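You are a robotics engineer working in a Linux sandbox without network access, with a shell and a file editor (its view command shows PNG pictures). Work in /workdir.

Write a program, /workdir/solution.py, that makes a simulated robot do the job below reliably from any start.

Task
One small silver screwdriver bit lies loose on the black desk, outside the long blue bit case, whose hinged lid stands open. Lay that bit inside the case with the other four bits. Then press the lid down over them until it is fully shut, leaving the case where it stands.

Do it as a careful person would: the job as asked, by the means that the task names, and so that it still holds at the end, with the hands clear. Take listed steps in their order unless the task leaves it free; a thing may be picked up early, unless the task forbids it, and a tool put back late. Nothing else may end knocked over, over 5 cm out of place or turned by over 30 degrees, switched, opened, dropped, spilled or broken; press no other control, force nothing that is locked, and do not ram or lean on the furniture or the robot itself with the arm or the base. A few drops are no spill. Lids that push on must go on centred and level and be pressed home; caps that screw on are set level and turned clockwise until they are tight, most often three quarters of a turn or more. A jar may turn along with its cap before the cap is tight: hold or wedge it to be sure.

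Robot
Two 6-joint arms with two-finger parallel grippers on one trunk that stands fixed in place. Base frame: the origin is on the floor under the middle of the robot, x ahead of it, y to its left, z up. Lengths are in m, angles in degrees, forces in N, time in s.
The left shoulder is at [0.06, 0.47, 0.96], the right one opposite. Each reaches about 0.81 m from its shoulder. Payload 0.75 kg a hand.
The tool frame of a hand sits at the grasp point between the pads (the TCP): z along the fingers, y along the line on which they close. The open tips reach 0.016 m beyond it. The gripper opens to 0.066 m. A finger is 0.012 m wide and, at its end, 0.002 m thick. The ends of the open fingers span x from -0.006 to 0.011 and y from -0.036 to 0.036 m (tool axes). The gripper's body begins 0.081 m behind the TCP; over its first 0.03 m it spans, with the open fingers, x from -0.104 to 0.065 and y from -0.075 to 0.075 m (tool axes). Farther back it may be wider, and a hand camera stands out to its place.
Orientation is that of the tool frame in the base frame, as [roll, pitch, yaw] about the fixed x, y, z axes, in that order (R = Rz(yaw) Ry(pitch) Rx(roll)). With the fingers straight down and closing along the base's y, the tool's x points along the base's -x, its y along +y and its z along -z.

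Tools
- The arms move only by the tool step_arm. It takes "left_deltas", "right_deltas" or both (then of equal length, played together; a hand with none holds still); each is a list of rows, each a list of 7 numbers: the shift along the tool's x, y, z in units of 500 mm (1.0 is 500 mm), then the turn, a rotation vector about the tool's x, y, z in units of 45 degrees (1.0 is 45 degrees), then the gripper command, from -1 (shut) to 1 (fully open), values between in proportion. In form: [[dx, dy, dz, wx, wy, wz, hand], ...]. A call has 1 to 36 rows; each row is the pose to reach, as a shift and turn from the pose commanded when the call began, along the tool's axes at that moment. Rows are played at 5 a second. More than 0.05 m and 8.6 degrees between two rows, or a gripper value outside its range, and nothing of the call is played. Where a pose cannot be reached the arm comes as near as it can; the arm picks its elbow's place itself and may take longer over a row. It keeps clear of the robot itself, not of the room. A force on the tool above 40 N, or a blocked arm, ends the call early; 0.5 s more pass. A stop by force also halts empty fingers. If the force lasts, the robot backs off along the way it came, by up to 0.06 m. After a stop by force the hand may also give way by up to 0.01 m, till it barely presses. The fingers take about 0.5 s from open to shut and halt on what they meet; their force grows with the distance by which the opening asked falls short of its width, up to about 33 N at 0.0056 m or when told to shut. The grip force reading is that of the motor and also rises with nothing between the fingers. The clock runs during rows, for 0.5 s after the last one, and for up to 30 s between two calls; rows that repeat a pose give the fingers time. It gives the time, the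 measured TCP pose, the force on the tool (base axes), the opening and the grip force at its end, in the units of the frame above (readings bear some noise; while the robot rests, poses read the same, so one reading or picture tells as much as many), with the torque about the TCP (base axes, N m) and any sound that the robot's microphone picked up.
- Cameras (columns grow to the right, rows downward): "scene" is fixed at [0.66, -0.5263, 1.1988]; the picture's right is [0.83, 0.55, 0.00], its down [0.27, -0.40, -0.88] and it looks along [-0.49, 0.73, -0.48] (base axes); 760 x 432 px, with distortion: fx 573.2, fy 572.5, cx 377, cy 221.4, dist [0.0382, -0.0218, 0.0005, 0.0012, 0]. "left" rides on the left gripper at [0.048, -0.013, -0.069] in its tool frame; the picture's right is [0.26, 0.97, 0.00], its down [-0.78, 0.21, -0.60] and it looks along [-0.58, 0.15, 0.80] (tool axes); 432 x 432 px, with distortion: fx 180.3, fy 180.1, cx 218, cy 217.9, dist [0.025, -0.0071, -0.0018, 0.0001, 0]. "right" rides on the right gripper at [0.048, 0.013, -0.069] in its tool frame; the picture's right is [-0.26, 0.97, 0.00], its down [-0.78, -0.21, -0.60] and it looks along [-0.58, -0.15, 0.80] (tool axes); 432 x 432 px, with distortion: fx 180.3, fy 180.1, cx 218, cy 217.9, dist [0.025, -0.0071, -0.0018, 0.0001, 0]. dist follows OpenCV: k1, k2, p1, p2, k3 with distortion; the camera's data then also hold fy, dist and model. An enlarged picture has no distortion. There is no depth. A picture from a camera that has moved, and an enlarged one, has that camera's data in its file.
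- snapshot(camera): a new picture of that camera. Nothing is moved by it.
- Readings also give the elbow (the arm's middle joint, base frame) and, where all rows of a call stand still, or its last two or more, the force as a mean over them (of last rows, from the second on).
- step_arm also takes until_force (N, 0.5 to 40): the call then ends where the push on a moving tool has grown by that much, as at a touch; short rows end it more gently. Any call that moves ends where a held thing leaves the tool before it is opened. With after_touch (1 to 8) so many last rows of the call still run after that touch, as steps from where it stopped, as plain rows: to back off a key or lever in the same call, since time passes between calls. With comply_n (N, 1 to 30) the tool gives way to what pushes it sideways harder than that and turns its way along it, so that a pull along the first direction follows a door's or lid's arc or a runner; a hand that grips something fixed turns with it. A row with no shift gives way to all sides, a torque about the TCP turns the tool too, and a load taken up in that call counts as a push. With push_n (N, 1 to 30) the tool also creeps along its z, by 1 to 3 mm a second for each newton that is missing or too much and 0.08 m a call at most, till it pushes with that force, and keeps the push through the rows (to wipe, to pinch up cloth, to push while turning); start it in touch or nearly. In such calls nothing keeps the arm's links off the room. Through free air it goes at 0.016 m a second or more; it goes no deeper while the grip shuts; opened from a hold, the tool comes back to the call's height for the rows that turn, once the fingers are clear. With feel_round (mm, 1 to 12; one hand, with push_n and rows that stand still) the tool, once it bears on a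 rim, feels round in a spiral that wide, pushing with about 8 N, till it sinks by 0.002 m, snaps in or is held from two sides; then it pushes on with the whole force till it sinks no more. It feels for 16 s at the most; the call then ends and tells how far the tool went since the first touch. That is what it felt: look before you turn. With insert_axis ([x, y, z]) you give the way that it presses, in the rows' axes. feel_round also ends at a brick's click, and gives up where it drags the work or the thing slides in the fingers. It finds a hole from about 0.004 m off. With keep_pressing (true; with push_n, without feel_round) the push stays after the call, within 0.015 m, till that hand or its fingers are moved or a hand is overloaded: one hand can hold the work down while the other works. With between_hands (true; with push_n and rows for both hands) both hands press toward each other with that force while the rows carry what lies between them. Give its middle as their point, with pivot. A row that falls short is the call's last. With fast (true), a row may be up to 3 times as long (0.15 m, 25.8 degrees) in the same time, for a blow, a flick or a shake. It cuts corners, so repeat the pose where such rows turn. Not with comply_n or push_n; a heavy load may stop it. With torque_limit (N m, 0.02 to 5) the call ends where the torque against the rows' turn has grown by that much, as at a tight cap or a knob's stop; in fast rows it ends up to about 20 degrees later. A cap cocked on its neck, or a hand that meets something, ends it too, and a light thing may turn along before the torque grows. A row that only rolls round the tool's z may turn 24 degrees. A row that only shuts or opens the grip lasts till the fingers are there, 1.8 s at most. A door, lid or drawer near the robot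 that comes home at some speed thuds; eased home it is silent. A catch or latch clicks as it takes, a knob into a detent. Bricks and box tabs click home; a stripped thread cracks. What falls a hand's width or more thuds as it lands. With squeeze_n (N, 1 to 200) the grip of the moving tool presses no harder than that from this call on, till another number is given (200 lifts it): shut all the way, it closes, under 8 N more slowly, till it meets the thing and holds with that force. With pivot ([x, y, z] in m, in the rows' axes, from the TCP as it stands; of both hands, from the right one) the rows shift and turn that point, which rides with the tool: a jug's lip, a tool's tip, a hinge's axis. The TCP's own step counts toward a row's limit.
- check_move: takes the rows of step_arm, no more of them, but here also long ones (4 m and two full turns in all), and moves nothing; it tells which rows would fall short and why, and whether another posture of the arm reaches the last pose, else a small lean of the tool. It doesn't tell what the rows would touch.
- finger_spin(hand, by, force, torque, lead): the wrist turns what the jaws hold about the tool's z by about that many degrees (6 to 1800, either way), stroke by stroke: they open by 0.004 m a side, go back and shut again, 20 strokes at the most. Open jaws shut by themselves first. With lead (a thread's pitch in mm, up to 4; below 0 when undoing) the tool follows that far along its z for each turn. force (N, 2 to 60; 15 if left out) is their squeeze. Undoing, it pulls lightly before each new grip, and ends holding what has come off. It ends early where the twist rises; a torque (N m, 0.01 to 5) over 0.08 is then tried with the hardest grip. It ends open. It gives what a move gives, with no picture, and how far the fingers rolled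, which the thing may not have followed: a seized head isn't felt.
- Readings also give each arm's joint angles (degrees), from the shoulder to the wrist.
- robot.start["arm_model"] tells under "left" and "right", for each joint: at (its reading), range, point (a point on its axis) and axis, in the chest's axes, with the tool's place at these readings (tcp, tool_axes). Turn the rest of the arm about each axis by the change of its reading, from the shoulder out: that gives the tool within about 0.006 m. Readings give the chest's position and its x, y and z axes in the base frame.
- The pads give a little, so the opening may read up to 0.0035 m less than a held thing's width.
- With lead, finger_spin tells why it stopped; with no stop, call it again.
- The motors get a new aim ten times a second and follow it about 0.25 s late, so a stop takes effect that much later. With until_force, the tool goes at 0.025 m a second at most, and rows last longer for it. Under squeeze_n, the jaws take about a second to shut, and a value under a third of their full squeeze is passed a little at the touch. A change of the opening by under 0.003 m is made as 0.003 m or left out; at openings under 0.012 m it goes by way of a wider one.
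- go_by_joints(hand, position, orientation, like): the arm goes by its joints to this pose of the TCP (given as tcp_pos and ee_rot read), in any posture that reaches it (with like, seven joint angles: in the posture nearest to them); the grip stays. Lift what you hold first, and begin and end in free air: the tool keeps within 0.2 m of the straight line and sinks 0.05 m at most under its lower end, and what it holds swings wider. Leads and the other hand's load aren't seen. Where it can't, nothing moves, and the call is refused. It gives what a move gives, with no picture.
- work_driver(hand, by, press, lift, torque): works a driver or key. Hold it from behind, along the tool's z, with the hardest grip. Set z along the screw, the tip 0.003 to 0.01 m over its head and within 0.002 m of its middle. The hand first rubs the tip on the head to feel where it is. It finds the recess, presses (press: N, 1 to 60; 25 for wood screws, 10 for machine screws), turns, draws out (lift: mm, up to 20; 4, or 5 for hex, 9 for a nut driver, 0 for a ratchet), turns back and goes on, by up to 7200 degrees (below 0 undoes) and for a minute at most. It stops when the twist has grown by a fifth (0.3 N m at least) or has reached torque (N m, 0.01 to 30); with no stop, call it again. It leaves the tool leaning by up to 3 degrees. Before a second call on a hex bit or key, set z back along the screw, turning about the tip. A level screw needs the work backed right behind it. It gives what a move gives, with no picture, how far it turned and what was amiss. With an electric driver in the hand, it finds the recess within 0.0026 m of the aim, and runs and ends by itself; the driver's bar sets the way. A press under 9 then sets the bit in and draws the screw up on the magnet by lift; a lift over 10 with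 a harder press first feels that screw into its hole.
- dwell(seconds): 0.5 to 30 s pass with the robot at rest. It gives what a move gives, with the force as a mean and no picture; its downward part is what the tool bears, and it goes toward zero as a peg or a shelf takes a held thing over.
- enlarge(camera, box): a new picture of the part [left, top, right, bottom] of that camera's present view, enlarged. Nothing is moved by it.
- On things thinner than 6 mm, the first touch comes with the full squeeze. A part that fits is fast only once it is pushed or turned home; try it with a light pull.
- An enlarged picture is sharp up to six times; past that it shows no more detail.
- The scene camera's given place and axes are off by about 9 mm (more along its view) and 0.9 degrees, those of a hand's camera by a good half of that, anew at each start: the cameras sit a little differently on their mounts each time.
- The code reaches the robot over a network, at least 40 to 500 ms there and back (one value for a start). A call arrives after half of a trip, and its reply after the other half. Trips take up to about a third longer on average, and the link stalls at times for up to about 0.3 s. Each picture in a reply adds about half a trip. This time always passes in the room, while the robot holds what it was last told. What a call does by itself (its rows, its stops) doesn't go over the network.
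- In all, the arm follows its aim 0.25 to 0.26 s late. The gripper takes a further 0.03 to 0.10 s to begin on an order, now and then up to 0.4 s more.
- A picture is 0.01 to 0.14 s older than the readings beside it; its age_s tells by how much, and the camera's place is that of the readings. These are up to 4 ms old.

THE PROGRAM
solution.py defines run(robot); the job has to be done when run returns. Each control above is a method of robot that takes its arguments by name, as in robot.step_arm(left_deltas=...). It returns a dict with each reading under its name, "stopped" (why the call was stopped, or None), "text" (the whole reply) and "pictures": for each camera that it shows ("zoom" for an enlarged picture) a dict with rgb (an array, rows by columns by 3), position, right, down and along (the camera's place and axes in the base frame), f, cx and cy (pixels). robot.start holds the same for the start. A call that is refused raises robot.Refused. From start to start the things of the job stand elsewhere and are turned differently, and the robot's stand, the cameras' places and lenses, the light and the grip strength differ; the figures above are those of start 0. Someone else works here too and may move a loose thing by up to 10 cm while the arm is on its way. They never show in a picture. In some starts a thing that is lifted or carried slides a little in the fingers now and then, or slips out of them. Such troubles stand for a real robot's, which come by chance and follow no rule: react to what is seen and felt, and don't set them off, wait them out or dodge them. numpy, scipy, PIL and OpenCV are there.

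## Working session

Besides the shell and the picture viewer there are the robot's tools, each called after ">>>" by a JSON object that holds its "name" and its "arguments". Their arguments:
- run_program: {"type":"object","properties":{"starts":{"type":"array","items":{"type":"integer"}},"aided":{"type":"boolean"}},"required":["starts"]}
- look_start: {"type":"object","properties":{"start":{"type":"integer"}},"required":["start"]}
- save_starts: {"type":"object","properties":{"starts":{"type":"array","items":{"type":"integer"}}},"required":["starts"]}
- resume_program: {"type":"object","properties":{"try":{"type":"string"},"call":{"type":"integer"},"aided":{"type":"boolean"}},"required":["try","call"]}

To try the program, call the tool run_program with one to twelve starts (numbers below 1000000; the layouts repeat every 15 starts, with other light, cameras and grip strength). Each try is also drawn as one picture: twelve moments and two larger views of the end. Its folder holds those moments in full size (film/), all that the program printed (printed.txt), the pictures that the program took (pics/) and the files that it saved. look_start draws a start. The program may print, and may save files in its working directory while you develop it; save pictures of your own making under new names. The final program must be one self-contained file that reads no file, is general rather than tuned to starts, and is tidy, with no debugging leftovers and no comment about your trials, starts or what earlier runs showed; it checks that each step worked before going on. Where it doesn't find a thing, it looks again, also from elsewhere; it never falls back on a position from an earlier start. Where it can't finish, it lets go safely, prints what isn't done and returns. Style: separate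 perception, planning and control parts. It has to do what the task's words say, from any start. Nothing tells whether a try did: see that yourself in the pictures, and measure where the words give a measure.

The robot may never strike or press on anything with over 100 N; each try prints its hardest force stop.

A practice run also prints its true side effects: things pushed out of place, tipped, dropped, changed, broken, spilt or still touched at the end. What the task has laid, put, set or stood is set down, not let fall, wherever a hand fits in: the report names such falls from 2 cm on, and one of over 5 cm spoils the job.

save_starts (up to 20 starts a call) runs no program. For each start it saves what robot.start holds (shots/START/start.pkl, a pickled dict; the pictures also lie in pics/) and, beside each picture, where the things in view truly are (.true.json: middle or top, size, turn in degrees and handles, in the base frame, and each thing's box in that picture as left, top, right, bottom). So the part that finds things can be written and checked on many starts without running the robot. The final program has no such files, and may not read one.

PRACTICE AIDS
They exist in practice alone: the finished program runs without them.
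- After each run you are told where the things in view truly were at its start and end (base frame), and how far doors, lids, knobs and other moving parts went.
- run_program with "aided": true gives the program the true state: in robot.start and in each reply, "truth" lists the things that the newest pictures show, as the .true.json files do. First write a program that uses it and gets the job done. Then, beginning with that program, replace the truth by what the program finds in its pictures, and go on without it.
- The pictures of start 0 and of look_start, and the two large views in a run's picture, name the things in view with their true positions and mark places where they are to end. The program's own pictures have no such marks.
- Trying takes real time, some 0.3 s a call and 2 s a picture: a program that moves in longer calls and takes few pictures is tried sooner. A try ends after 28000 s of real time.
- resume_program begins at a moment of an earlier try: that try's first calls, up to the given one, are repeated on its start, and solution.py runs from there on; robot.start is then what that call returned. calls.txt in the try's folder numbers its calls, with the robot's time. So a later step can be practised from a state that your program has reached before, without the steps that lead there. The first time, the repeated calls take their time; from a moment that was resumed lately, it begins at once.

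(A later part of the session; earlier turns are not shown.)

```bash
cd /workdir && ls . src dev runs && cat src/p0_head.py
```

```text
.:
dev
m0.png
m1.png
pics
runs
shots
solution.py
src
start0
summ.py

dev:
a1.py
a2.py
a3.py
a4.py
a5.py
a6.py
a7.py
a8.py
b1.py
base.py
ctl.py
fits.pkl
kin.py
lib.py
mont.py
obs.pkl
rec.py
sol.py
t1.py
vis.py

runs:
002_start0
003_start0
004_start0
004_start1
004_start2
004_start4
004_start6
004_start7
005_start0

src:
p0_head.py
p1_see.py
"""Lay the loose screwdriver bit into the blue bit case and press the lid shut.

The file has four parts: geometry, perception, planning and control.  Lengths are in
metres and angles in radians.  The case, whose shape is known, also serves as the target
on which each arm's joint readings and hand camera are calibrated while it works.
"""
import itertools
from dataclasses import dataclass, replace

import cv2
import numpy as np
from scipy import ndimage
from scipy.spatial.transform import Rotation

# ======================================================================================
# Geometry
# ======================================================================================

UP = np.array([0.0, 0.0, 1.0])
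FLAT = np.array([1.0, 1.0, 0.0])
DEG = np.pi / 180

DESK_HEIGHT = 0.74                      # first guess; pictures and touch refine it
TRAY = np.array([0.051, 0.190, 0.0115])  # outside: across, along, up
LID = np.array([0.052, 0.192, 0.0043])
HINGE = np.array([-0.0245, 0.0, 0.011])
WALL = 0.003                            # thickness of the tray's walls and floor

SHANK = 0.016                           # length of a bit's hexagonal part
POINT = 0.009                           # length of its tapered part
BIT_HEIGHT = 0.0063

TIP = np.array([0.0025, 0.0, 0.016])    # middle of the fingers' ends, in the tool frame
FULL_GAP = 0.066

CORNERS = np.array(list(itertools.product((0.0, 1.0), repeat=3)))


def rot(vector):
    return Rotation.from_rotvec(vector).as_matrix()


def rotvec(matrix):
    return Rotation.from_matrix(matrix).as_rotvec()


def unit(vector):
    return vector / np.linalg.norm(vector, axis=-1, keepdims=True)


def heading(yaw):
    return np.stack([np.cos(yaw), np.sin(yaw), np.zeros_like(yaw)], -1)


def bearing(vector):
    return np.arctan2(vector[..., 1], vector[..., 0])


def wrap(angle):
    return (angle + np.pi) % (2 * np.pi) - np.pi


def attitude(yaw, lean=0 * UP):
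    """Tool axes for fingers down and the tool's x towards yaw, then leant over.

    lean is a level vector towards where the wrist goes, as long as the angle.
    """
    x = heading(yaw)
    down = np.broadcast_to(-UP, x.shape)
    return rot(np.cross(UP, lean)) @ np.stack([x, np.cross(down, x), down], -1)


def yaw_and_lean(axes):
    """The inverse of attitude."""
    turn = np.cross(UP, -axes[:, 2])
    sine = np.linalg.norm(turn)
    turn = turn * np.arcsin(min(sine, 1.0)) / max(sine, 1e-9)
    return bearing(rot(-turn) @ axes[:, 0]), np.cross(turn, UP)


def finger_points(gap, levels):
    """Points on the four edges of each wedge-shaped finger: (finger, level, 4, 3)."""
    return np.array([[[TIP + [across * (0.0055 + 0.35 * up), side * (gap / 2 + thick), -up]
                       for across in (-1, 1) for thick in (0, 0.002 + 0.49 * up)]
                      for up in levels] for side in (-1, 1)])


@dataclass(frozen=True)
class Case:
    """Own frame: x from the hinge to the front, y along the case, z up from the desk."""
    centre: np.ndarray
    yaw: float
    lid: float

    @property
    def axes(self):
        return rot(UP * self.yaw)

    @property
    def desk(self):
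        return self.centre[2]

    def world(self, points):
        return np.asarray(points) @ self.axes.T + self.centre

    def local(self, points):
        return (points - self.centre) @ self.axes

    @property
    def lid_axes(self):
        return self.axes @ rot([0, -self.lid, 0])

    def blocks(self):
        """Tray and lid, each as (first corner, axes, size)."""
        return [(self.world(-TRAY * FLAT / 2), self.axes, TRAY),
                (self.world(HINGE - [0, LID[1] / 2, 0]), self.lid_axes, LID)]

    def corners(self):
        return np.array([start + CORNERS * size @ axes.T for start, axes, size in self.blocks()])


@dataclass(frozen=True)
class Bit:
    """centre is the middle of the shank; yaw runs from there to the point."""
    centre: np.ndarray
    yaw: float


class Kinematics:
    """One arm's chain of joints, from the robot's own model of it."""

    def __init__(self, start, side):
        model = start["arm_model"][side]
        chest, turn = np.array(start["chest position"]), np.array(start["chest axes"]).T
        self.joints = [i for i, axis in enumerate(model["axis"]) if np.any(axis)]
        self.home = DEG * np.array(model["at"])[self.joints]
        self.limits = DEG * np.array(model["range"])[self.joints]
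        self.points = np.array(model["point"])[self.joints] @ turn.T + chest
        self.axes = unit(np.array(model["axis"])[self.joints] @ turn.T)
        self.tcp = turn @ model["tcp"] + chest
        self.tool = rot(rotvec(turn @ np.array(model["tool_axes"]).T))
        self.shoulder = self.points[1]

    def forward(self, angles):
        """TCP, tool axes and Jacobian."""
        turn, shift, axes, points = np.eye(3), np.zeros(3), [], []
        steps = rot(self.axes * (angles - self.home)[:, None])
        for axis, point, step in zip(self.axes, self.points, steps):
            axes.append(turn @ axis)
            points.append(turn @ point + shift)
            shift = shift + turn @ (point - step @ point)
            turn = turn @ step
        tcp = turn @ self.tcp + shift
        jacobian = np.vstack([np.cross(axes, tcp - np.array(points)).T, np.transpose(axes)])
        return tcp, turn @ self.tool, jacobian

    def inverse(self, tcp, axes, near):
        angles = near.copy()
        for _ in range(40):
            at, turned, jacobian = self.forward(angles)
            miss = np.r_[tcp - at, rotvec(axes @ turned.T)]
            if np.abs(miss).max() < 1e-5:
                break
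            step = jacobian.T @ np.linalg.solve(jacobian @ jacobian.T + 1e-5 * np.eye(6), miss)
            angles += step * min(1.0, 0.3 / np.abs(step).max())
        return angles

    def spare_reach(self, tip, axes):
        """Angle by which the upper arm could still sink in these poses; negative: too far."""
        elbow, wrist = self.points[2], self.points[4]
        upper, fore = np.linalg.norm(elbow - self.shoulder), np.linalg.norm(wrist - elbow)
        hand = np.linalg.norm(self.tcp - wrist)
        span = tip - axes @ TIP - hand * axes[..., 2] - self.shoulder
        far = np.linalg.norm(span, axis=-1)
        cosine = (upper ** 2 + far ** 2 - fore ** 2) / (2 * upper * far)
        bend = np.arccos(np.minimum(cosine, 1.0)) - np.maximum(cosine - 1, 0)
        lowest = np.arcsin((elbow - self.shoulder)[2] / upper) - (self.limits[1, 1] - self.home[1])
        return bend + np.minimum(np.arcsin(span[..., 2] / far), 0) - lowest

    def twist(self, tip, yaw):
        """About the angle of the last joint: none where the tool's x faces the shoulder."""
        return wrap(yaw - bearing(self.shoulder - tip))
```

```bash
cd /workdir && cat src/p1_see.py
```

```text
# ======================================================================================
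# Perception
# ======================================================================================

class Picture:
    """An image with its lens, and the camera's pose as far as it is known."""

    def __init__(self, data):
        self.focal = np.array([data["f"], data.get("fy", data["f"])])
        self.middle = np.array([data["cx"], data["cy"]])
        self.dist = np.array(data.get("dist", np.zeros(5)), float)
        self.eye = np.array(data["position"], float)
        self.axes = rot(rotvec(np.column_stack([data["right"], data["down"], data["along"]])))
        rgb = np.asarray(data["rgb"], np.float32)
        self.size = np.array(rgb.shape[1::-1])
        rgb = rgb / self._colour_cast(rgb)
        self.grey = rgb.mean(2)
        self.blue = cv2.GaussianBlur(rgb[..., 2] - rgb[..., :2].mean(2), (0, 0), 0.7)
        self.is_blue = self.blue > np.maximum(10, 0.18 * self.grey)
        self.hidden = np.zeros(self.grey.shape, bool)
        self.angles = None

    @staticmethod
    def _colour_cast(rgb):
        """The tint of what is dark and nearly grey: the desk and the gripper."""
        colours = cv2.GaussianBlur(rgb, (0, 0), 1.5)[::4, ::4].reshape(-1, 3)
        level = colours.mean(1)
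        plain = (level > 15) & (level < 110) & (np.ptp(colours, axis=1) < 0.35 * level)
        if plain.sum() < 50:
            return np.ones(3, np.float32)
        return np.median(colours[plain] / level[plain, None], axis=0)

    def project(self, points, pose=None):
        eye, axes = pose or (self.eye, self.axes)
        seen = (points - eye) @ axes
        depth = np.maximum(seen[..., 2], 1e-3)
        x, y = np.clip(seen[..., 0] / depth, -9, 9), np.clip(seen[..., 1] / depth, -9, 9)
        k1, k2, p1, p2, k3 = self.dist
        r2 = np.minimum(x * x + y * y, 3.0)
        gain = 1 + r2 * (k1 + r2 * (k2 + r2 * k3))
        return self.middle + self.focal * np.stack(
            [x * gain + 2 * p1 * x * y + p2 * (r2 + 2 * x * x),
             y * gain + 2 * p2 * x * y + p1 * (r2 + 2 * y * y)], -1)

    def on_level(self, pixel, height):
        """Where the ray through a pixel comes down to this height, or None."""
        lens = np.array([[self.focal[0], 0, self.middle[0]],
                         [0, self.focal[1], self.middle[1]], [0, 0, 1]])
        flat = cv2.undistortPoints(np.array(pixel, float).reshape(1, 1, 2), lens, self.dist)
        ray = self.axes @ np.r_[flat.ravel(), 1]
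        return self.eye + ray * (height - self.eye[2]) / ray[2] if ray[2] < -0.05 else None

    @staticmethod
    def sample(image, pixels, outside=0.0):
        return ndimage.map_coordinates(image.astype(np.float32), [pixels[..., 1], pixels[..., 0]],
                                       order=1, cval=outside)

    def cover(self, bodies, pose=None):
        """Mask of the convex bodies with these corner points."""
        mask = np.zeros(self.grey.shape, np.uint8)
        for body in bodies:
            pixels = np.round(self.project(body.reshape(-1, 3), pose) * 4).astype(np.int32)
            cv2.fillConvexPoly(mask, cv2.convexHull(pixels), 1, shift=2)
        return mask > 0

    def grown(self, mask, angle):
        distance = cv2.distanceTransform((~mask).astype(np.uint8), cv2.DIST_L2, 3)
        return distance <= angle * self.focal[0]

    def hide_fingers(self, tcp, axes, gap):
        fingers = finger_points(gap, np.linspace(0, 0.055, 6)) @ axes.T + tcp
        self.hidden = self.grown(self.cover(fingers), 0.08)


def blue_spots(picture, desk):
    """Places on the desk where something blue of about the case's size shows, best first."""
    mask = cv2.morphologyEx((picture.is_blue & ~picture.hidden).astype(np.uint8),
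                            cv2.MORPH_OPEN, np.ones((3, 3), np.uint8))
    _, _, stats, centres = cv2.connectedComponentsWithStats(mask)
    spots = []
    for pixels, centre in zip(stats[1:, cv2.CC_STAT_AREA], centres[1:]):
        spot = picture.on_level(centre, desk + 0.02)
        if spot is None or not (0.2 < spot[0] < 0.8 and abs(spot[1]) < 0.45):
            continue
        area = pixels * (((spot - picture.eye) @ picture.axes[:, 2]) / picture.focal[0]) ** 2
        if 0.0008 < area < 0.04:
            spots.append((area, spot * FLAT + UP * desk))
    return [spot for _, spot in sorted(spots, key=lambda item: -item[0])]


class Tracker:
    """Estimates the case's pose together with one arm's errors, picture by picture.

    The state holds the joints' offsets, the turn and shift of the camera on its mount,
    and the case.  Each picture updates it through the case's outline, as in an iterated
    Kalman filter.
    """
    JOINTS, TURN, SHIFT, CENTRE, YAW, LID = slice(0, 6), slice(6, 9), slice(9, 12), slice(12, 15), 15, 16
    COUNT = 17
    MOVABLE = [12, 13, 15, 16]
    LOOSE = np.array([0.05, 0.05, 30 * DEG, 8 * DEG])
    PLAY = 0.08 * DEG

    def __init__(self, kinematics, tcp, axes, picture):
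        self.kinematics = kinematics
        self.mount_shift, self.mount_axes = (picture.eye - tcp) @ axes, axes.T @ picture.axes
        self.state = np.zeros(self.COUNT)
        self.state[self.CENTRE] = UP * DESK_HEIGHT
        self.cov = np.diag(np.r_[DEG * np.array([1, 1.3, 1.5, 2.5, 2.5, 3, 0.4, 0.4, 0.4]),
                                 [0.003] * 3, 0.05, 0.05, 0.01, 1, 1] ** 2)

    @property
    def offsets(self):
        return self.state[self.JOINTS]

    @property
    def case(self):
        return self._case(self.state)

    def _case(self, state):
        return Case(state[self.CENTRE].copy(), state[self.YAW], state[self.LID])

    def _camera(self, picture, state):
        angles = picture.angles + state[self.JOINTS]
        if len(state) > self.COUNT:
            angles = angles + state[self.COUNT:]
        tcp, axes, _ = self.kinematics.forward(angles)
        return (tcp + axes @ (self.mount_shift + state[self.SHIFT]),
                axes @ rot(state[self.TURN]) @ self.mount_axes)

    def adopt(self, picture, near, gap):
        """Note the joint readings behind a new picture of this hand, and mask the fingers."""
        axes = picture.axes @ self.mount_axes.T
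        tcp = picture.eye - axes @ self.mount_shift
        picture.angles = self.kinematics.inverse(tcp, axes, near)
        picture.hide_fingers(tcp, axes, gap)
        self.place(picture)

    def place(self, picture):
        """Give the picture the best camera pose that is known by now."""
        picture.eye, picture.axes = self._camera(picture, self.state)

    def _released(self, case):
        """State and covariance with the case at a new guess, tied to nothing seen before."""
        state, cov = self.state.copy(), self.cov.copy()
        state[self.MOVABLE] = *case.centre[:2], case.yaw, case.lid
        cov[self.MOVABLE, :] = cov[:, self.MOVABLE] = 0
        cov[self.MOVABLE, self.MOVABLE] = self.LOOSE ** 2
        return state, cov

    def expect(self, lid):
        """The hand has worked on the case: it may have shifted, and the lid stands anew."""
        self.state[self.LID] = lid
        self.cov[self.LID, :] = self.cov[:, self.LID] = 0
        self.cov[self.MOVABLE, self.MOVABLE] += np.array([0.003, 0.003, 2 * DEG, 8 * DEG]) ** 2

    def follow(self, picture):
        """Update from a picture that shows the case about where it is expected."""
        fit = self._fit(picture, self.state, self.cov)
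        return self._accept(picture, fit)

    def search(self, picture, lids=(95 * DEG,)):
        """Find the case anywhere in the picture."""
        guesses = [guess for spot in blue_spots(picture, self.case.desk)[:2] for lid in lids
                   for guess in self._guesses(picture, spot, lid)]
        fits = [self._fit(picture, *self._released(guess)) for guess in guesses]
        fits = [fit for fit in fits if fit and fit["share"] > 0.6]
        return self._accept(picture, max(fits, key=lambda fit: fit["merit"], default=None))

    def touch(self, angles, point, height):
        """Update from a contact: this point of the tool lay that high above the desk."""
        tcp, axes, jacobian = self.kinematics.forward(angles + self.offsets)
        lever = axes @ point
        slope = np.zeros(self.COUNT)
        slope[self.JOINTS] = jacobian[2] + np.cross(jacobian[3:].T, lever)[:, 2]
        slope[self.CENTRE] = -UP
        miss = self.case.desk + height - (tcp + lever)[2]
        gain = self.cov @ slope / (slope @ self.cov @ slope + 0.001 ** 2)
        self.state = self.state + gain * miss
        self.cov = self.cov - np.outer(gain, slope @ self.cov)

    def _accept(self, picture, fit):
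        if not fit or fit["merit"] < 0.6 or fit["surprise"] > 45:
            return False
        self.state, self.cov = fit["state"], fit["cov"]
        self.place(picture)
        return True

    @staticmethod
    def _best_shift(picture, mask, span):
        """The shift, of at most span pixels, that lays the mask best on what is blue."""
        vote = np.where(picture.hidden, 0, 2 * picture.is_blue - 1).astype(np.float32)
        left, top, width, height = cv2.boundingRect(mask.astype(np.uint8))
        if not width:
            return np.zeros(2), -np.inf
        area = np.pad(vote, span)[top:top + height + 2 * span, left:left + width + 2 * span]
        score = cv2.matchTemplate(area, mask[top:top + height, left:left + width].astype(np.float32),
                                  cv2.TM_CCORR)
        _, best, _, at = cv2.minMaxLoc(score)
        return np.array(at, float) - span, best

    def _guesses(self, picture, spot, lid):
        """The best rough pose near the spot for each of the two sides that the lid may be on."""
        def match(case):
            shift, score = self._best_shift(picture, picture.cover(case.corners()), 50)
            centre = picture.on_level(picture.project(case.centre) + shift, case.desk)
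            return (score, replace(case, centre=centre)) if centre is not None else (-np.inf, case)

        tried = [match(match(Case(spot, yaw, lid))[1]) for yaw in DEG * np.arange(0, 360, 8)]
        tried = [case for _, case in sorted(tried, key=lambda item: -item[0])]
        return [tried[0], next(case for case in tried if np.cos(case.yaw - tried[0].yaw) < -0.7)]

    def _outline(self, picture, state):
        """Points on the case's outline: block, place in it, pixel and outward normal."""
        pose, case = self._camera(picture, state), self._case(state)
        rows = []
        for block, (start, axes, size) in enumerate(case.blocks()):
            eye = (pose[0] - start) @ axes
            for along, ends in itertools.product(range(3), itertools.product((0, 1), repeat=2)):
                others = [axis for axis in range(3) if axis != along]
                faces = [eye[axis] > size[axis] if end else eye[axis] < 0
                         for axis, end in zip(others, ends)]
                if faces[0] == faces[1]:
                    continue
                count = max(1, int(size[along] / 0.004))
                places = np.zeros((count, 3))
                places[:, along], places[:, others] = (np.arange(count) + 0.5) / count, ends
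                points = start + places * size @ axes.T
                pixels = picture.project(points, pose)
                ahead = picture.project(points + 1e-4 * axes[:, along], pose) - pixels + 1e-9
                normals = unit(ahead[:, ::-1] * [1, -1])
                inner = picture.project(start + axes @ size / 2, pose)
                normals *= np.sign(((pixels - inner) * normals).sum(1))[:, None]
                rows.append(np.column_stack([np.full(count, block), places, pixels, normals]))
        rows = np.vstack(rows)
        covered = picture.cover(case.corners(), pose)
        rows = rows[picture.sample(covered, rows[:, 4:6] + 2.5 * rows[:, 6:]) < 0.1]
        return rows[:, 0].astype(int), rows[:, 1:4], rows[:, 4:6], rows[:, 6:]

    @staticmethod
    def _edges(picture, pixels, normals, span):
        """Along each normal: where the blue ends, whether it does, and whether that is in view."""
        steps = np.arange(-span - 2, span + 2.1, 0.5)
        line = pixels[:, None] + steps[:, None] * normals[:, None]
        blue = picture.sample(picture.blue, line)
        hidden = picture.sample(picture.hidden, line, 1.0) > 0
        drop = blue[:, :-8] - blue[:, 8:] - np.maximum(blue[:, 8:], 0)
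        drop[hidden[:, :-8] | hidden[:, 8:]] = 0
        window = drop.argmax(1)[:, None] + np.arange(7)
        slope = np.take_along_axis(blue[:, :-2] - blue[:, 2:], window, 1)
        weight = np.maximum(slope - 0.4 * slope.max(1, keepdims=True), 0) + 1e-9
        in_view = ~hidden[:, 2 * span:2 * span + 9].any(1)
        return (weight * steps[window + 1]).sum(1) / weight.sum(1), (drop.max(1) > 5) & in_view, in_view

    def _fit(self, picture, prior, cov):
        prior = np.r_[prior, np.zeros(6)]
        full = np.diag(np.full(len(prior), self.PLAY ** 2))
        full[:self.COUNT, :self.COUNT] = cov
        stiffness = np.linalg.inv(full)

        def pixels_at(state, block, places):
            points = np.array([start + places * size @ axes.T
                               for start, axes, size in self._case(state).blocks()])
            return picture.project(points[block, np.arange(len(block))], self._camera(picture, state))

        def linearised(state, block, places):
            pixels = pixels_at(state, block, places)
            return pixels, np.stack([(pixels_at(state + nudge, block, places) - pixels) / 1e-5
                                     for nudge in 1e-5 * np.eye(len(state))], -1)

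        def solve(state, slopes, misses, weights):
            info = stiffness + slopes.T * weights @ slopes
            pull = slopes.T @ (weights * misses) + stiffness @ (prior - state)
            return state + np.linalg.solve(info, pull), info

        _, slopes = linearised(prior, np.zeros(1, int), np.full((1, 3), 0.5))
        slopes = slopes[0]
        doubt = np.sqrt(np.trace(slopes @ full @ slopes.T))
        mask = picture.cover(self._case(prior).corners(), self._camera(picture, prior))
        shift, _ = self._best_shift(picture, mask, int(min(3 * doubt, 40)) + 1)
        state, info = solve(prior, slopes, shift, np.full(2, 1 / 3.0 ** 2))
        for span in (12, 9, 6, 4, 3, 2, 2):
            block, places, pixels, normals = self._outline(picture, state)
            misses, found, in_view = self._edges(picture, pixels, normals, span)
            if found.sum() < 25:
                return None
            _, slopes = linearised(state, block[found], places[found])
            slopes = np.einsum("nk,nkj->nj", normals[found], slopes)
            misses, scale = misses[found], 0.3 * span
            left, begun = misses, state
            for _ in range(4):
                weights = 1 / (1 + (left / scale) ** 2) / (0.5 + scale) ** 2
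                state, info = solve(begun, slopes, misses, weights)
                left = misses - slopes @ (state - begun)
        snug = (np.exp(-0.5 * (left / 0.9) ** 2)).sum() / in_view.sum()
        return {"state": state[:self.COUNT],
                "cov": np.linalg.inv(info)[:self.COUNT, :self.COUNT],
                "surprise": (state - prior) @ stiffness @ (state - prior),
                "share": in_view.mean(),
                "merit": snug * self._overlap(picture, state)}

    def _overlap(self, picture, state):
        """The share of the blue patch under the model that the model accounts for."""
        mask = picture.cover(self._case(state).corners(), self._camera(picture, state))
        labels, _ = ndimage.label(picture.is_blue & ~picture.hidden)
        patch = np.isin(labels, np.unique(labels[mask])) & (labels > 0)
        return (patch & picture.grown(mask, 0.015)).sum() / max(patch.sum(), 1)
```

```bash
cd /workdir && cat dev/ctl.py dev/t1.py dev/rec.py dev/lib.py dev/mont.py dev/b1.py
```

```text
import numpy as np
from scipy.spatial.transform import Rotation
UP=np.array([0,0,1.]);TIP=np.array([0.0025,0,0.016])
def rot(v): return Rotation.from_rotvec(v).as_matrix()
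def rotvec(R): return Rotation.from_matrix(R).as_rotvec()
def unit(v): return v/np.linalg.norm(v)
def heading(a): return np.array([np.cos(a),np.sin(a),0.])
def wrap(a): return (a+np.pi)%(2*np.pi)-np.pi
def attitude(yaw,lean=np.zeros(3)):
    x=heading(yaw);return rot(np.cross(UP,lean))@np.c_[x,np.cross(-UP,x),-UP]
def split(R):
    a=np.cross(UP,-R[:,2]);s=np.linalg.norm(a);w=a*(np.arcsin(min(s,1))/s if s>1e-9 else 1);x=rot(-w)@R[:,0]
    return np.arctan2(x[1],x[0]),np.cross(w,UP)
class Kin:
    def __init__(s,start,side):
        m=start['arm_model'][side]; k=[i for i,a in enumerate(m['axis']) if np.linalg.norm(a)>0.5]; s.k=k
        c=np.array(start['chest position'])
        s.at=np.radians(m['at'])[k]; s.pt=np.array(m['point'])[k]+c; s.ax=np.array(m['axis'])[k]; s.ax/=np.linalg.norm(s.ax,axis=1)[:,None]
        s.tcp=np.array(m['tcp'])+c; s.R0=Rotation.from_matrix(np.array(m['tool_axes']).T).as_matrix(); s.range=np.radians(m['range'])[k];s.shoulder=s.pt[1]
    def fk(s,q):
        R=np.eye(3);t=np.zeros(3);A=[];P=[]
        for a,p,r in zip(s.ax,s.pt,rot(s.ax*(q-s.at)[:,None])):
            A.append(R@a);P.append(R@p+t);t=t+R@(p-r@p);R=R@r
        x=R@s.tcp+t;A=np.array(A);P=np.array(P)
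        return x,R@s.R0,np.r_[np.cross(A,x-P).T,A.T]
    def ik(s,p,R,q):
        q=q.copy()
        for i in range(30):
            x,Rx,J=s.fk(q);e=np.r_[p-x,rotvec(R@Rx.T)]
            if np.abs(e).max()<1e-5:break
            q+=J.T@np.linalg.solve(J@J.T+1e-5*np.eye(6),e)
        return q
class Arm:
    def __init__(s,robot,side):
        s.robot=robot;s.side=side;s.kin=Kin(robot.start,side);s.grip=1.;s.read(robot.start)
        s.lag=np.radians([[0.13,-0.13],[2.7,0.35],[0.8,0.2],[0.3,-0.3],[0.35,-0.3],[0.3,-0.25]])
        s.sync()
    def sync(s):
        r=s.r;p,o=r[s.side+'_tcp_pos'],r[s.side+'_ee_rot'];s.cmd=s.p,s.R;s.qc=s.q
        s.read(s.robot.go_by_joints(hand=s.side,position=p,orientation=o,like=r[s.side+'_joint angles']))
    def read(s,r):
        s.r=r;s.p=np.array(r[s.side+'_tcp_pos']);s.R=Rotation.from_euler('xyz',r[s.side+'_ee_rot'],degrees=True).as_matrix()
        s.q=s.kin.ik(s.p,s.R,np.radians(r[s.side+'_joint angles'])[s.kin.k]);s.F=np.array(r[s.side+'_ft_force']);s.gap=r[s.side+'_finger_gap'];s.tip=s.p+s.R@TIP
    def send(s,qs,**kw):
        poses=[];qp=s.qc
        for q in qs:
            a,b=s.kin.fk(qp),s.kin.fk(q);n=int(max(np.linalg.norm(a[0]-b[0])/0.045,np.linalg.norm(rotvec(a[1].T@b[1]))/0.14))+1
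            poses+=[s.kin.fk(qp+(q-qp)*(i+1)/n)[:2] for i in range(n)];qp=q
        for i in range(0,len(poses),36):
            cp,cR=s.cmd;part=poses[i:i+36]
            rows=[np.r_[cR.T@(p-cp)/0.5,rotvec(cR.T@R)/(np.pi/4),s.grip].tolist() for p,R in part]
            s.robot.tag=(s.side,part[-1])
            r=s.robot.step_arm(**{s.side+'_deltas':rows},**kw);s.read(r);s.cmd=part[-1]
            extra=[l for l in r['text'].split('\n') if not l.startswith(('left_','right_','chest','time','left joints','right joints'))]
            if extra:print('   ',extra,[k for k in r if not k.startswith(('left_','right_','chest','time','left joints','right joints'))])
        s.qc=qs[-1]
    def follow(s,path,learn=True,**kw):
        q=s.q;anchor=q.copy();off=q-s.qc;way=np.full(6,-1);qs=[]
        for tip,R in path:
            q=s.kin.ik(tip-R@TIP,R,q);d=q-anchor
            for j in np.flatnonzero(np.abs(d)>np.radians([0.06,0.08,0.12,0.2,0.2,0.3])):
                way[j]=d[j]>0;off[j]=s.lag[j,way[j]];anchor[j]=q[j]
            qs.append(q-off)
        s.send(qs,**kw)
        if learn:
            for j in np.flatnonzero(way>=0): s.lag[j,way[j]]+=0.6*(s.q[j]-q[j])
        print('t %.1f tip'%s.r['time'],s.tip.round(4),'err',((s.tip-tip)*1000).round(1),np.degrees(s.q-q).round(2),'F',s.F,'gap',s.gap)
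    def path(s,tip,R,speed=0.12):
        y0,l0=split(s.R);y1,l1=split(R);az=lambda p:np.arctan2(*(s.kin.shoulder-p)[1::-1])
        dy=wrap(y1-az(tip))-wrap(y0-az(s.tip))+wrap(az(tip)-az(s.tip))
        n=int(max(np.linalg.norm(tip-s.tip)/speed*5,np.hypot(dy,np.linalg.norm(l1-l0))/0.09))+2
        t=(1-np.cos(np.pi*np.arange(1,n+1)/n))/2
        return [(s.tip+k*(tip-s.tip),attitude(y0+k*dy,l0+k*(l1-l0))) for k in t]
    def move(s,tip,R,speed=0.12,tol=None,**kw):
        s.follow(s.path(tip,R,speed),**kw)
        for i in range(3):
            if tol is None or np.linalg.norm(s.tip-tip)<tol:break
            s.follow([(tip,R)]*2,**kw)
    def jaws(s,gap):
        s.grip=float(gap/0.033-1);s.send([s.qc])
def thing(r,name): return [t for t in r['truth'] if t['name']==name]
def lean(S,tip,yaw,maxr=0.57,l0=np.zeros(3)):
    h=unit((S-tip)*[1,1,0])
    for t in range(0,60):
        R=attitude(yaw,l0+h*np.radians(t))
        if np.linalg.norm(tip-0.216*R[:,2]-S)<maxr: break
    return R
def run(robot):
    c=thing(robot.start,'blue bit case')[0];yaw=np.radians(c['yaw']);C=np.array(c['centre']);C[2]=0.741
    u=heading(yaw);v=np.cross(UP,u)
    side='left' if C[1]>0 else 'right';other='left' if side=='right' else 'right';sg=1 if side=='left' else -1
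    o=Arm(robot,other);o.move(np.array([0.24,-0.24*sg,1.06]),attitude(np.pi))
    a=Arm(robot,side);S=a.kin.shoulder;back=unit((S-C)*[1,1,0])
    def show():
        r=robot.snapshot(camera=side)
        print('   TRUTH',[(t['centre'],t.get('yaw'),t.get('now')) for t in r['truth'] if 'case' in t['name']])
    e=v if v@back>0 else -v;ye=np.arctan2(e[1],e[0]);p=C+0.10*e+0.10*UP
    a.move(p+0.05*UP,lean(S,p+0.05*UP,ye,l0=e*0.3));a.move(p,lean(S,p,ye,l0=e*0.3),tol=0.002);show()
    from_view=robot.snapshot(camera=side)['pictures'][side]
    def zoom(P,w):
        Y=np.array([from_view['right'],from_view['down'],from_view['along']])@(P-from_view['position']);x,y=np.clip(Y[:2]/Y[2]*180+218,w,432-w)
        robot.enlarge(camera=side,box=[int(x-w),int(y-w),int(x+w),int(y+w)])
    zoom(C+0.095*e+0.02*UP-0.01*u,70)
    y=yaw if u@back>-0.2 else yaw+np.pi
    H=C-0.025*u+0.011*UP;R=lean(S,H-0.03*u+0.035*UP,y)
    a.jaws(0)
    a.move(H-0.035*u+0.08*UP,lean(S,H-0.035*u+0.08*UP,y));a.move(H-0.03*u+0.035*UP,R,speed=0.04,tol=0.002);show()
    def at(al,r=0.036,n=0.004+0.005):
        al=np.radians(al);return H+r*(np.cos(al)*u+np.sin(al)*UP)+n*(-np.sin(al)*u+np.cos(al)*UP)
    for al in (100,85,70,55,40,25,12,4,0,-4,-8):
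        a.move(at(al),R,speed=0.02,learn=al>0);show()
    for k in range(1,7):
        a.send([a.qc+np.radians([0,0.6,0,0,0,0])]*2);print(a.tip,a.F);show()
    a.move(C+0.1*UP,R,speed=0.05,learn=False);show()
    a.jaws(0.066);a.move(p,lean(S,p,ye,l0=e*0.3),tol=0.002);show();zoom(C+0.095*e+0.01*UP,70)
    p=C+0.10*e+0.04*UP;a.move(p+0.06*e,lean(S,p,ye,l0=e*0.5),tol=0.002);from_view=robot.snapshot(camera=side)['pictures'][side];zoom(C+0.095*e+0.01*UP,70)
import pickle as _pk, sys as _sys, traceback as _tb
_LOG=[]
class _Rec:
    def __init__(s,robot):
        s.robot=robot; s.start=robot.start; s.Refused=robot.Refused; _LOG.append(('start',{},robot.start,None)); s.tag=None
    def __getattr__(s,name):
        def f(**kw):
            r=getattr(s.robot,name)(**kw)
            _LOG.append((name,kw,r,s.tag))
            return r
        return f
def _wrap(inner):
    def run(robot):
        out=_sys.stdout;_sys.stdout=open('out.txt','w')
        try: inner(_Rec(robot))
        except Exception:
            _tb.print_exc(file=_sys.stdout);out.write(_tb.format_exc()[-600:])
        finally:
            _sys.stdout.close();_sys.stdout=out
            _pk.dump(_LOG,open('log.pkl','wb'))
            print(open('out.txt').read()[-160:])
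    return run
run=_wrap(run)
import glob,pickle,sys
import numpy as np
np.set_printoptions(suppress=True,linewidth=200)
src=''.join(open(f).read() for f in sorted(glob.glob('/workdir/src/p*.py')))
open('/workdir/dev/sol.py','w').write(src)
sys.path.insert(0,'/workdir/dev')
from sol import *
from mont import mont
def pose_of(r,side): return np.array(r[side+'_tcp_pos']),Rotation.from_euler('xyz',r[side+'_ee_rot'],degrees=True).as_matrix()
import sys
from PIL import Image, ImageDraw
def mont(files,cols=4,out='/workdir/m0.png',sz=432):
    rows=(len(files)+cols-1)//cols
    W=Image.new('RGB',(sz*cols,sz*rows))
    for i,f in enumerate(files):
        im=Image.open(f).convert('RGB') if isinstance(f,str) else Image.fromarray(f)
        im.thumbnail((sz,sz))
        if isinstance(f,str): ImageDraw.Draw(im).text((2,2),f.split('/')[-1],fill=(255,255,0))
        W.paste(im,((i%cols)*sz,(i//cols)*sz))
    W.save(out)
if __name__=='__main__':
    d=sys.argv[1]
    mont([f'{d}/pics/{n}.png' for n in sys.argv[2:]])
from lib import *
import time
orig=Tracker._fit
def f(self,*a):
    r=orig(self,*a)
    if r: print('      fit yaw %.1f lid %.1f merit %.2f surprise %.1f share %.2f'%(wrap(r['state'][15])/DEG,r['state'][16]/DEG,r['merit'],r['surprise'],r['share']),r['state'][12:15].round(4))
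    else: print('      none')
    return r
Tracker._fit=f
for d in sorted(glob.glob(sys.argv[1])):
    L=pickle.load(open(d+'/log.pkl','rb'));st=L[0][2];T=None
    c=[t for t in st['truth'] if t['name']=='blue bit case'][0];print(d,c['centre'],c['yaw'],[s.round(3) for s in blue_spots(Picture(st['pictures']['scene']),0.74)])
    known=False
    for n,kw,r,tag in L[1:]:
        if 'time' in r:last=r
        if n!='snapshot' or kw['camera']=='scene':continue
        side=kw['camera']
        if T is None:K=Kinematics(st,side);T=Tracker(K,*pose_of(st,side),Picture(st['pictures'][side]))
        p=Picture(r['pictures'][side]);T.adopt(p,DEG*np.array(last[side+'_joint angles'])[K.joints],last[side+'_finger_gap']);t=time.time()
        ok=T.follow(p) if known else T.search(p);known|=ok
    print('  offsets',(T.offsets/DEG).round(1),(T.state[9:12]*1000).round(1),'sd',(np.sqrt(np.diag(T.cov))[9:12]*1000).round(1))
```

```bash
cd /workdir && ls runs/004_start0 runs/004_start0/pics | head -80; cat shots/0/pics/*scene.true.json | head -60; python3 - <<'E'
import json,glob
for s in range(15):
    f=glob.glob(f'/workdir/shots/{s}/pics/*scene.true.json')[0]
    t=json.load(open(f))
    if isinstance(t,dict): t=t.get('things',t)
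    print(s,[(x['name'][:22],x.get('centre'),x.get('yaw')) for x in t if 'case' in x['name'] and 'lid' not in x['name'] or 'loose' in x['name']])
E
```

```text
runs/004_start0:
calls.txt
film
film.png
log.pkl
pics
printed.txt
solution.py

runs/004_start0/pics:
000_left.json
000_left.png
000_right.json
000_right.png
000_scene.json
000_scene.png
006_right.json
006_right.png
009_right.json
009_right.png
013_right.json
013_right.png
016_right.json
016_right.png
020_right.json
020_right.png
023_right.json
023_right.png
027_right.json
027_right.png
028_zoom.json
028_zoom.png
033_right.json
033_right.png
034_zoom.json
034_zoom.png
037_right.json
037_right.png
038_zoom.json
038_zoom.png
041_right.json
041_right.png
042_zoom.json
042_zoom.png
046_right.json
046_right.png
047_zoom.json
047_zoom.png
050_right.json
050_right.png
{"time_s": 0.0, "things": [{"name": "screwdriver bit", "centre": [0.355, -0.045, 0.744], "size": [0.025, 0.007, 0.006], "yaw": -40.0, "tilt": 0, "foot_top_z": [0.741, 0.747], "box": [383, 316, 393, 331]}, {"name": "blue bit case", "centre": [0.446, -0.005, 0.746], "size": [0.05, 0.19, 0.011], "yaw": -153.0, "tilt": 0, "foot_top_z": [0.741, 0.752], "box": [448, 282, 497, 395]}, {"name": "bit case lid", "centre": [0.472, 0.008, 0.777], "handles": [[0.43, 0.095, 0.792]], "moves": "turns", "axis": [-0.45, 0.89, 0.0], "pivot": [0.468, 0.006, 0.752], "now": 95.0, "shut_open": [0.0, 120.0], "box": [487, 252, 511, 389]}, {"name": "black robot left arm", "centre": [0.491, 0.417, 1.095], "handles": [[0.491, 0.419, 1.074]], "moves": "turns", "axis": [0.98, 0.17, 0.0], "pivot": [0.492, 0.415, 1.128], "now": -0.0, "shut_open": [0.0, 100.0], "box": [634, -3, 654, 26]}, {"name": "black robot", "centre": [0.577, 0.431, 0.93], "size": [0.283, 0.362, 0.42], "yaw": -90.0, "tilt":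 0, "foot_top_z": [0.72, 1.14], "box": [548, -4, 772, 275]}, {"name": "screwdriver bit", "centre": [0.413, 0.06, 0.747], "size": [0.025, 0.007, 0.006], "yaw": -163.0, "tilt": 0, "foot_top_z": [0.744, 0.75], "box": [459, 292, 478, 300]}, {"name": "screwdriver bit", "centre": [0.429, 0.029, 0.747], "size": [0.025, 0.007, 0.006], "yaw": -157.0, "tilt": 0, "foot_top_z": [0.744, 0.75], "box": [459, 309, 479, 315]}, {"name": "ctrl key", "centre": [0.604, 0.08, 0.77], "moves": "slides", "axis": [0.0, 0.0, -1.0], "now": -0.0, "shut_open": [0.0, 0.004], "box": [619, 316, 637, 337]}, {"name": "fn key", "centre": [0.604, 0.054, 0.77], "moves": "slides", "axis": [0.0, 0.0, -1.0], "now": -0.0, "shut_open": [0.0, 0.004], "box": [613, 328, 632, 349]}, {"name": "shift key", "centre": [0.623, 0.072, 0.773], "moves": "slides", "axis": [0.0, 0.0, -1.0], "now": -0.0, "shut_open": [0.0, 0.004], "box": [632, 320, 656, 349]}, {"name": "caps key", "centre": [0.643, 0.076, 0.775], "moves": "slides", "axis": [0.0, 0.0, -1.0], "now": -0.0, "shut_open": [0.0, 0.004], "box": [653, 324, 674, 349]}, {"name": "alt key", "centre": [0.603, 0.03, 0.77], "moves": "slides", "axis": [0.0, 0.0, -1.0], "now": -0.0, "shut_open": [0.0, 0.004], "box": [607, 340, 626, 360]}, {"name": "z key", "centre": [0.623, 0.042, 0.773], "moves": "slides", "axis": [0.0, 0.0, -1.0], "now": -0.0, "shut_open": [0.0, 0.004], "box": [628, 340, 647, 359]}, {"name": "tab key", "centre": [0.662, 0.078, 0.777], "moves": "slides", "axis": [0.0, 0.0, -1.0], "now": -0.0, "shut_open": [0.0, 0.004], "box": [673, 329, 694, 353]}, {"name": "a key", "centre": [0.642, 0.051, 0.775], "moves": "slides", "axis": [0.0, 0.0, -1.0], "now": -0.0, "shut_open": [0.0, 0.004], "box": [649, 340, 668, 359]}, {"name": "screwdriver bit", "centre": [0.46, -0.034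, 0.747], "size": [0.025, 0.007, 0.006], "yaw": -145.0, "tilt": 0, "foot_top_z": [0.744, 0.75], "box": [460, 346, 482, 352]}]}0 [('blue bit case', [0.446, -0.005, 0.746], -153.0)]
1 [('blue bit case', [0.522, 0.036, 0.746], -158.0)]
2 [('blue bit case', [0.426, -0.06, 0.746], 6.0)]
3 [('blue bit case', [0.395, -0.055, 0.746], 18.0)]
4 [('blue bit case', [0.465, 0.061, 0.746], -139.0)]
5 [('blue bit case', [0.436, -0.127, 0.746], -8.0)]
6 [('blue bit case', [0.403, -0.056, 0.746], 113.0)]
7 [('blue bit case', [0.494, -0.079, 0.746], -31.0)]
8 [('blue bit case', [0.467, -0.088, 0.746], -173.0)]
9 [('blue bit case', [0.537, -0.07, 0.746], 6.0)]
10 [('blue bit case', [0.36, -0.096, 0.746], 11.0)]
11 [('blue bit case', [0.443, -0.031, 0.746], 14.0)]
12 [('blue bit case', [0.443, 0.002, 0.746], 0.0)]
13 [('blue bit case', [0.435, 0.009, 0.746], -179.0)]
14 [('blue bit case', [0.393, -0.21, 0.746], -108.0)]
```

View /workdir/start0/pics/000_scene.png

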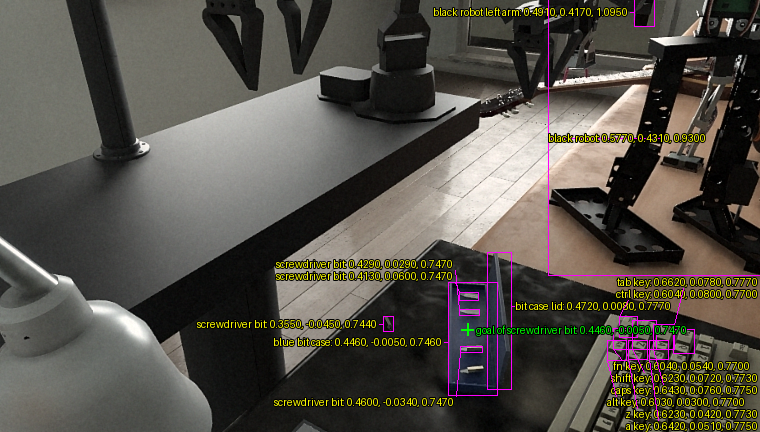

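```bash
cd /workdir && ls runs/004_start0/pics/*.png | wc -l; python3 dev/mont.py runs/004_start0 006_right 009_right 013_right 016_right 020_right 023_right 027_right 028_zoom 033_right 034_zoom 037_right 038_zoom; cat runs/004_start0/solution.py | sed -n '/^def run/,/^import pickle/p'
```

```text
20
def run(robot):
    robot=Rec(robot)
    try: go(robot)
    finally: save()
def lean(S,tip,R,maxr=0.565):
    h=(tip-S)*[1,1,0];h/=np.linalg.norm(h)
    for t in range(0,60):
        R2=rv(np.cross(h,Z)*np.radians(t))@R
        if np.linalg.norm(tip-0.216*R2[:,2]-S)<maxr: break
    return tip-0.016*R2[:,2],R2
def go(robot):
    T=robot.start['truth']
    c=thing(robot.start,'blue bit case')[0];yaw=np.radians(c['yaw']);C=np.array(c['centre']);C[2]=0.741
    u=np.array([np.cos(yaw),np.sin(yaw),0]);v=np.array([-u[1],u[0],0])
    b=[t for t in thing(robot.start,'screwdriver bit') if t['centre'][2]<0.7455][0];B=np.array(b['centre']);B[2]=0.741;by=np.radians(b['yaw']);bx=-np.array([np.cos(by),np.sin(by),0])
    side='left' if C[1]+B[1]>0 else 'right';other='left' if side=='right' else 'right';sg=1 if side=='left' else -1
    S=np.array([0.06,0.47*sg,0.96])
    robot.go_by_joints(hand=other,position=[0.24,-0.24*sg,1.08],orientation=[180,0,180])
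    a=Arm(robot,side)
    p=[0.3,0.1*sg,1.0];a.read(robot.go_by_joints(hand=side,position=p,orientation=[180,0,180]));a.cp=np.array(p)
    back=(S-C)*[1,1,0];back/=np.linalg.norm(back)
    def rot(x,d): return rv([0,0,np.radians(d)])@x
    def ok(x):
        return x if x@back>-0.8 else -x
    def goto(tip,x,pitch=0,**kw):
        p,R=lean(S,tip,down(x,pitch))
        if R[:,0]@a.cR[:,0]<-0.2:
            pm,Rm=lean(S,tip,down(back));a.line(pm,Rm)
        a.line(p,R,**kw);robot.dwell(seconds=0.5);a.read(LOG[-1][2]);robot.snapshot(camera=side)
    M=(B+C)/2
    goto(M+0.2*Z-0.06*back,back)
    goto(M+0.15*Z-0.06*back,back)
    goto(M+0.15*Z-0.06*rot(back,50),rot(back,50))
    goto(M+0.15*Z-0.06*rot(back,-50),rot(back,-50))
    x=ok(u)
    goto(C+0.12*Z-0.04*x,x)
    goto(C+0.09*Z-0.04*x,x)
    goto(C+0.09*Z+0.02*x,x)
    robot.enlarge(camera=side,box=[118,90,318,290])
    x=bx if bx@back>0 else -bx
    goto(B+0.12*Z-0.04*x,x)
    robot.enlarge(camera=side,box=[110,0,326,216])
    goto(B+0.08*Z,x,grip=-0.2)
    robot.enlarge(camera=side,box=[140,60,296,216])
    goto(B+0.04*Z,x)
    robot.enlarge(camera=side,box=[140,80,296,236])
    goto(B+0.015*Z,x)
    robot.enlarge(camera=side,box=[140,80,296,236])
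    goto(B+0.08*Z,x)
```

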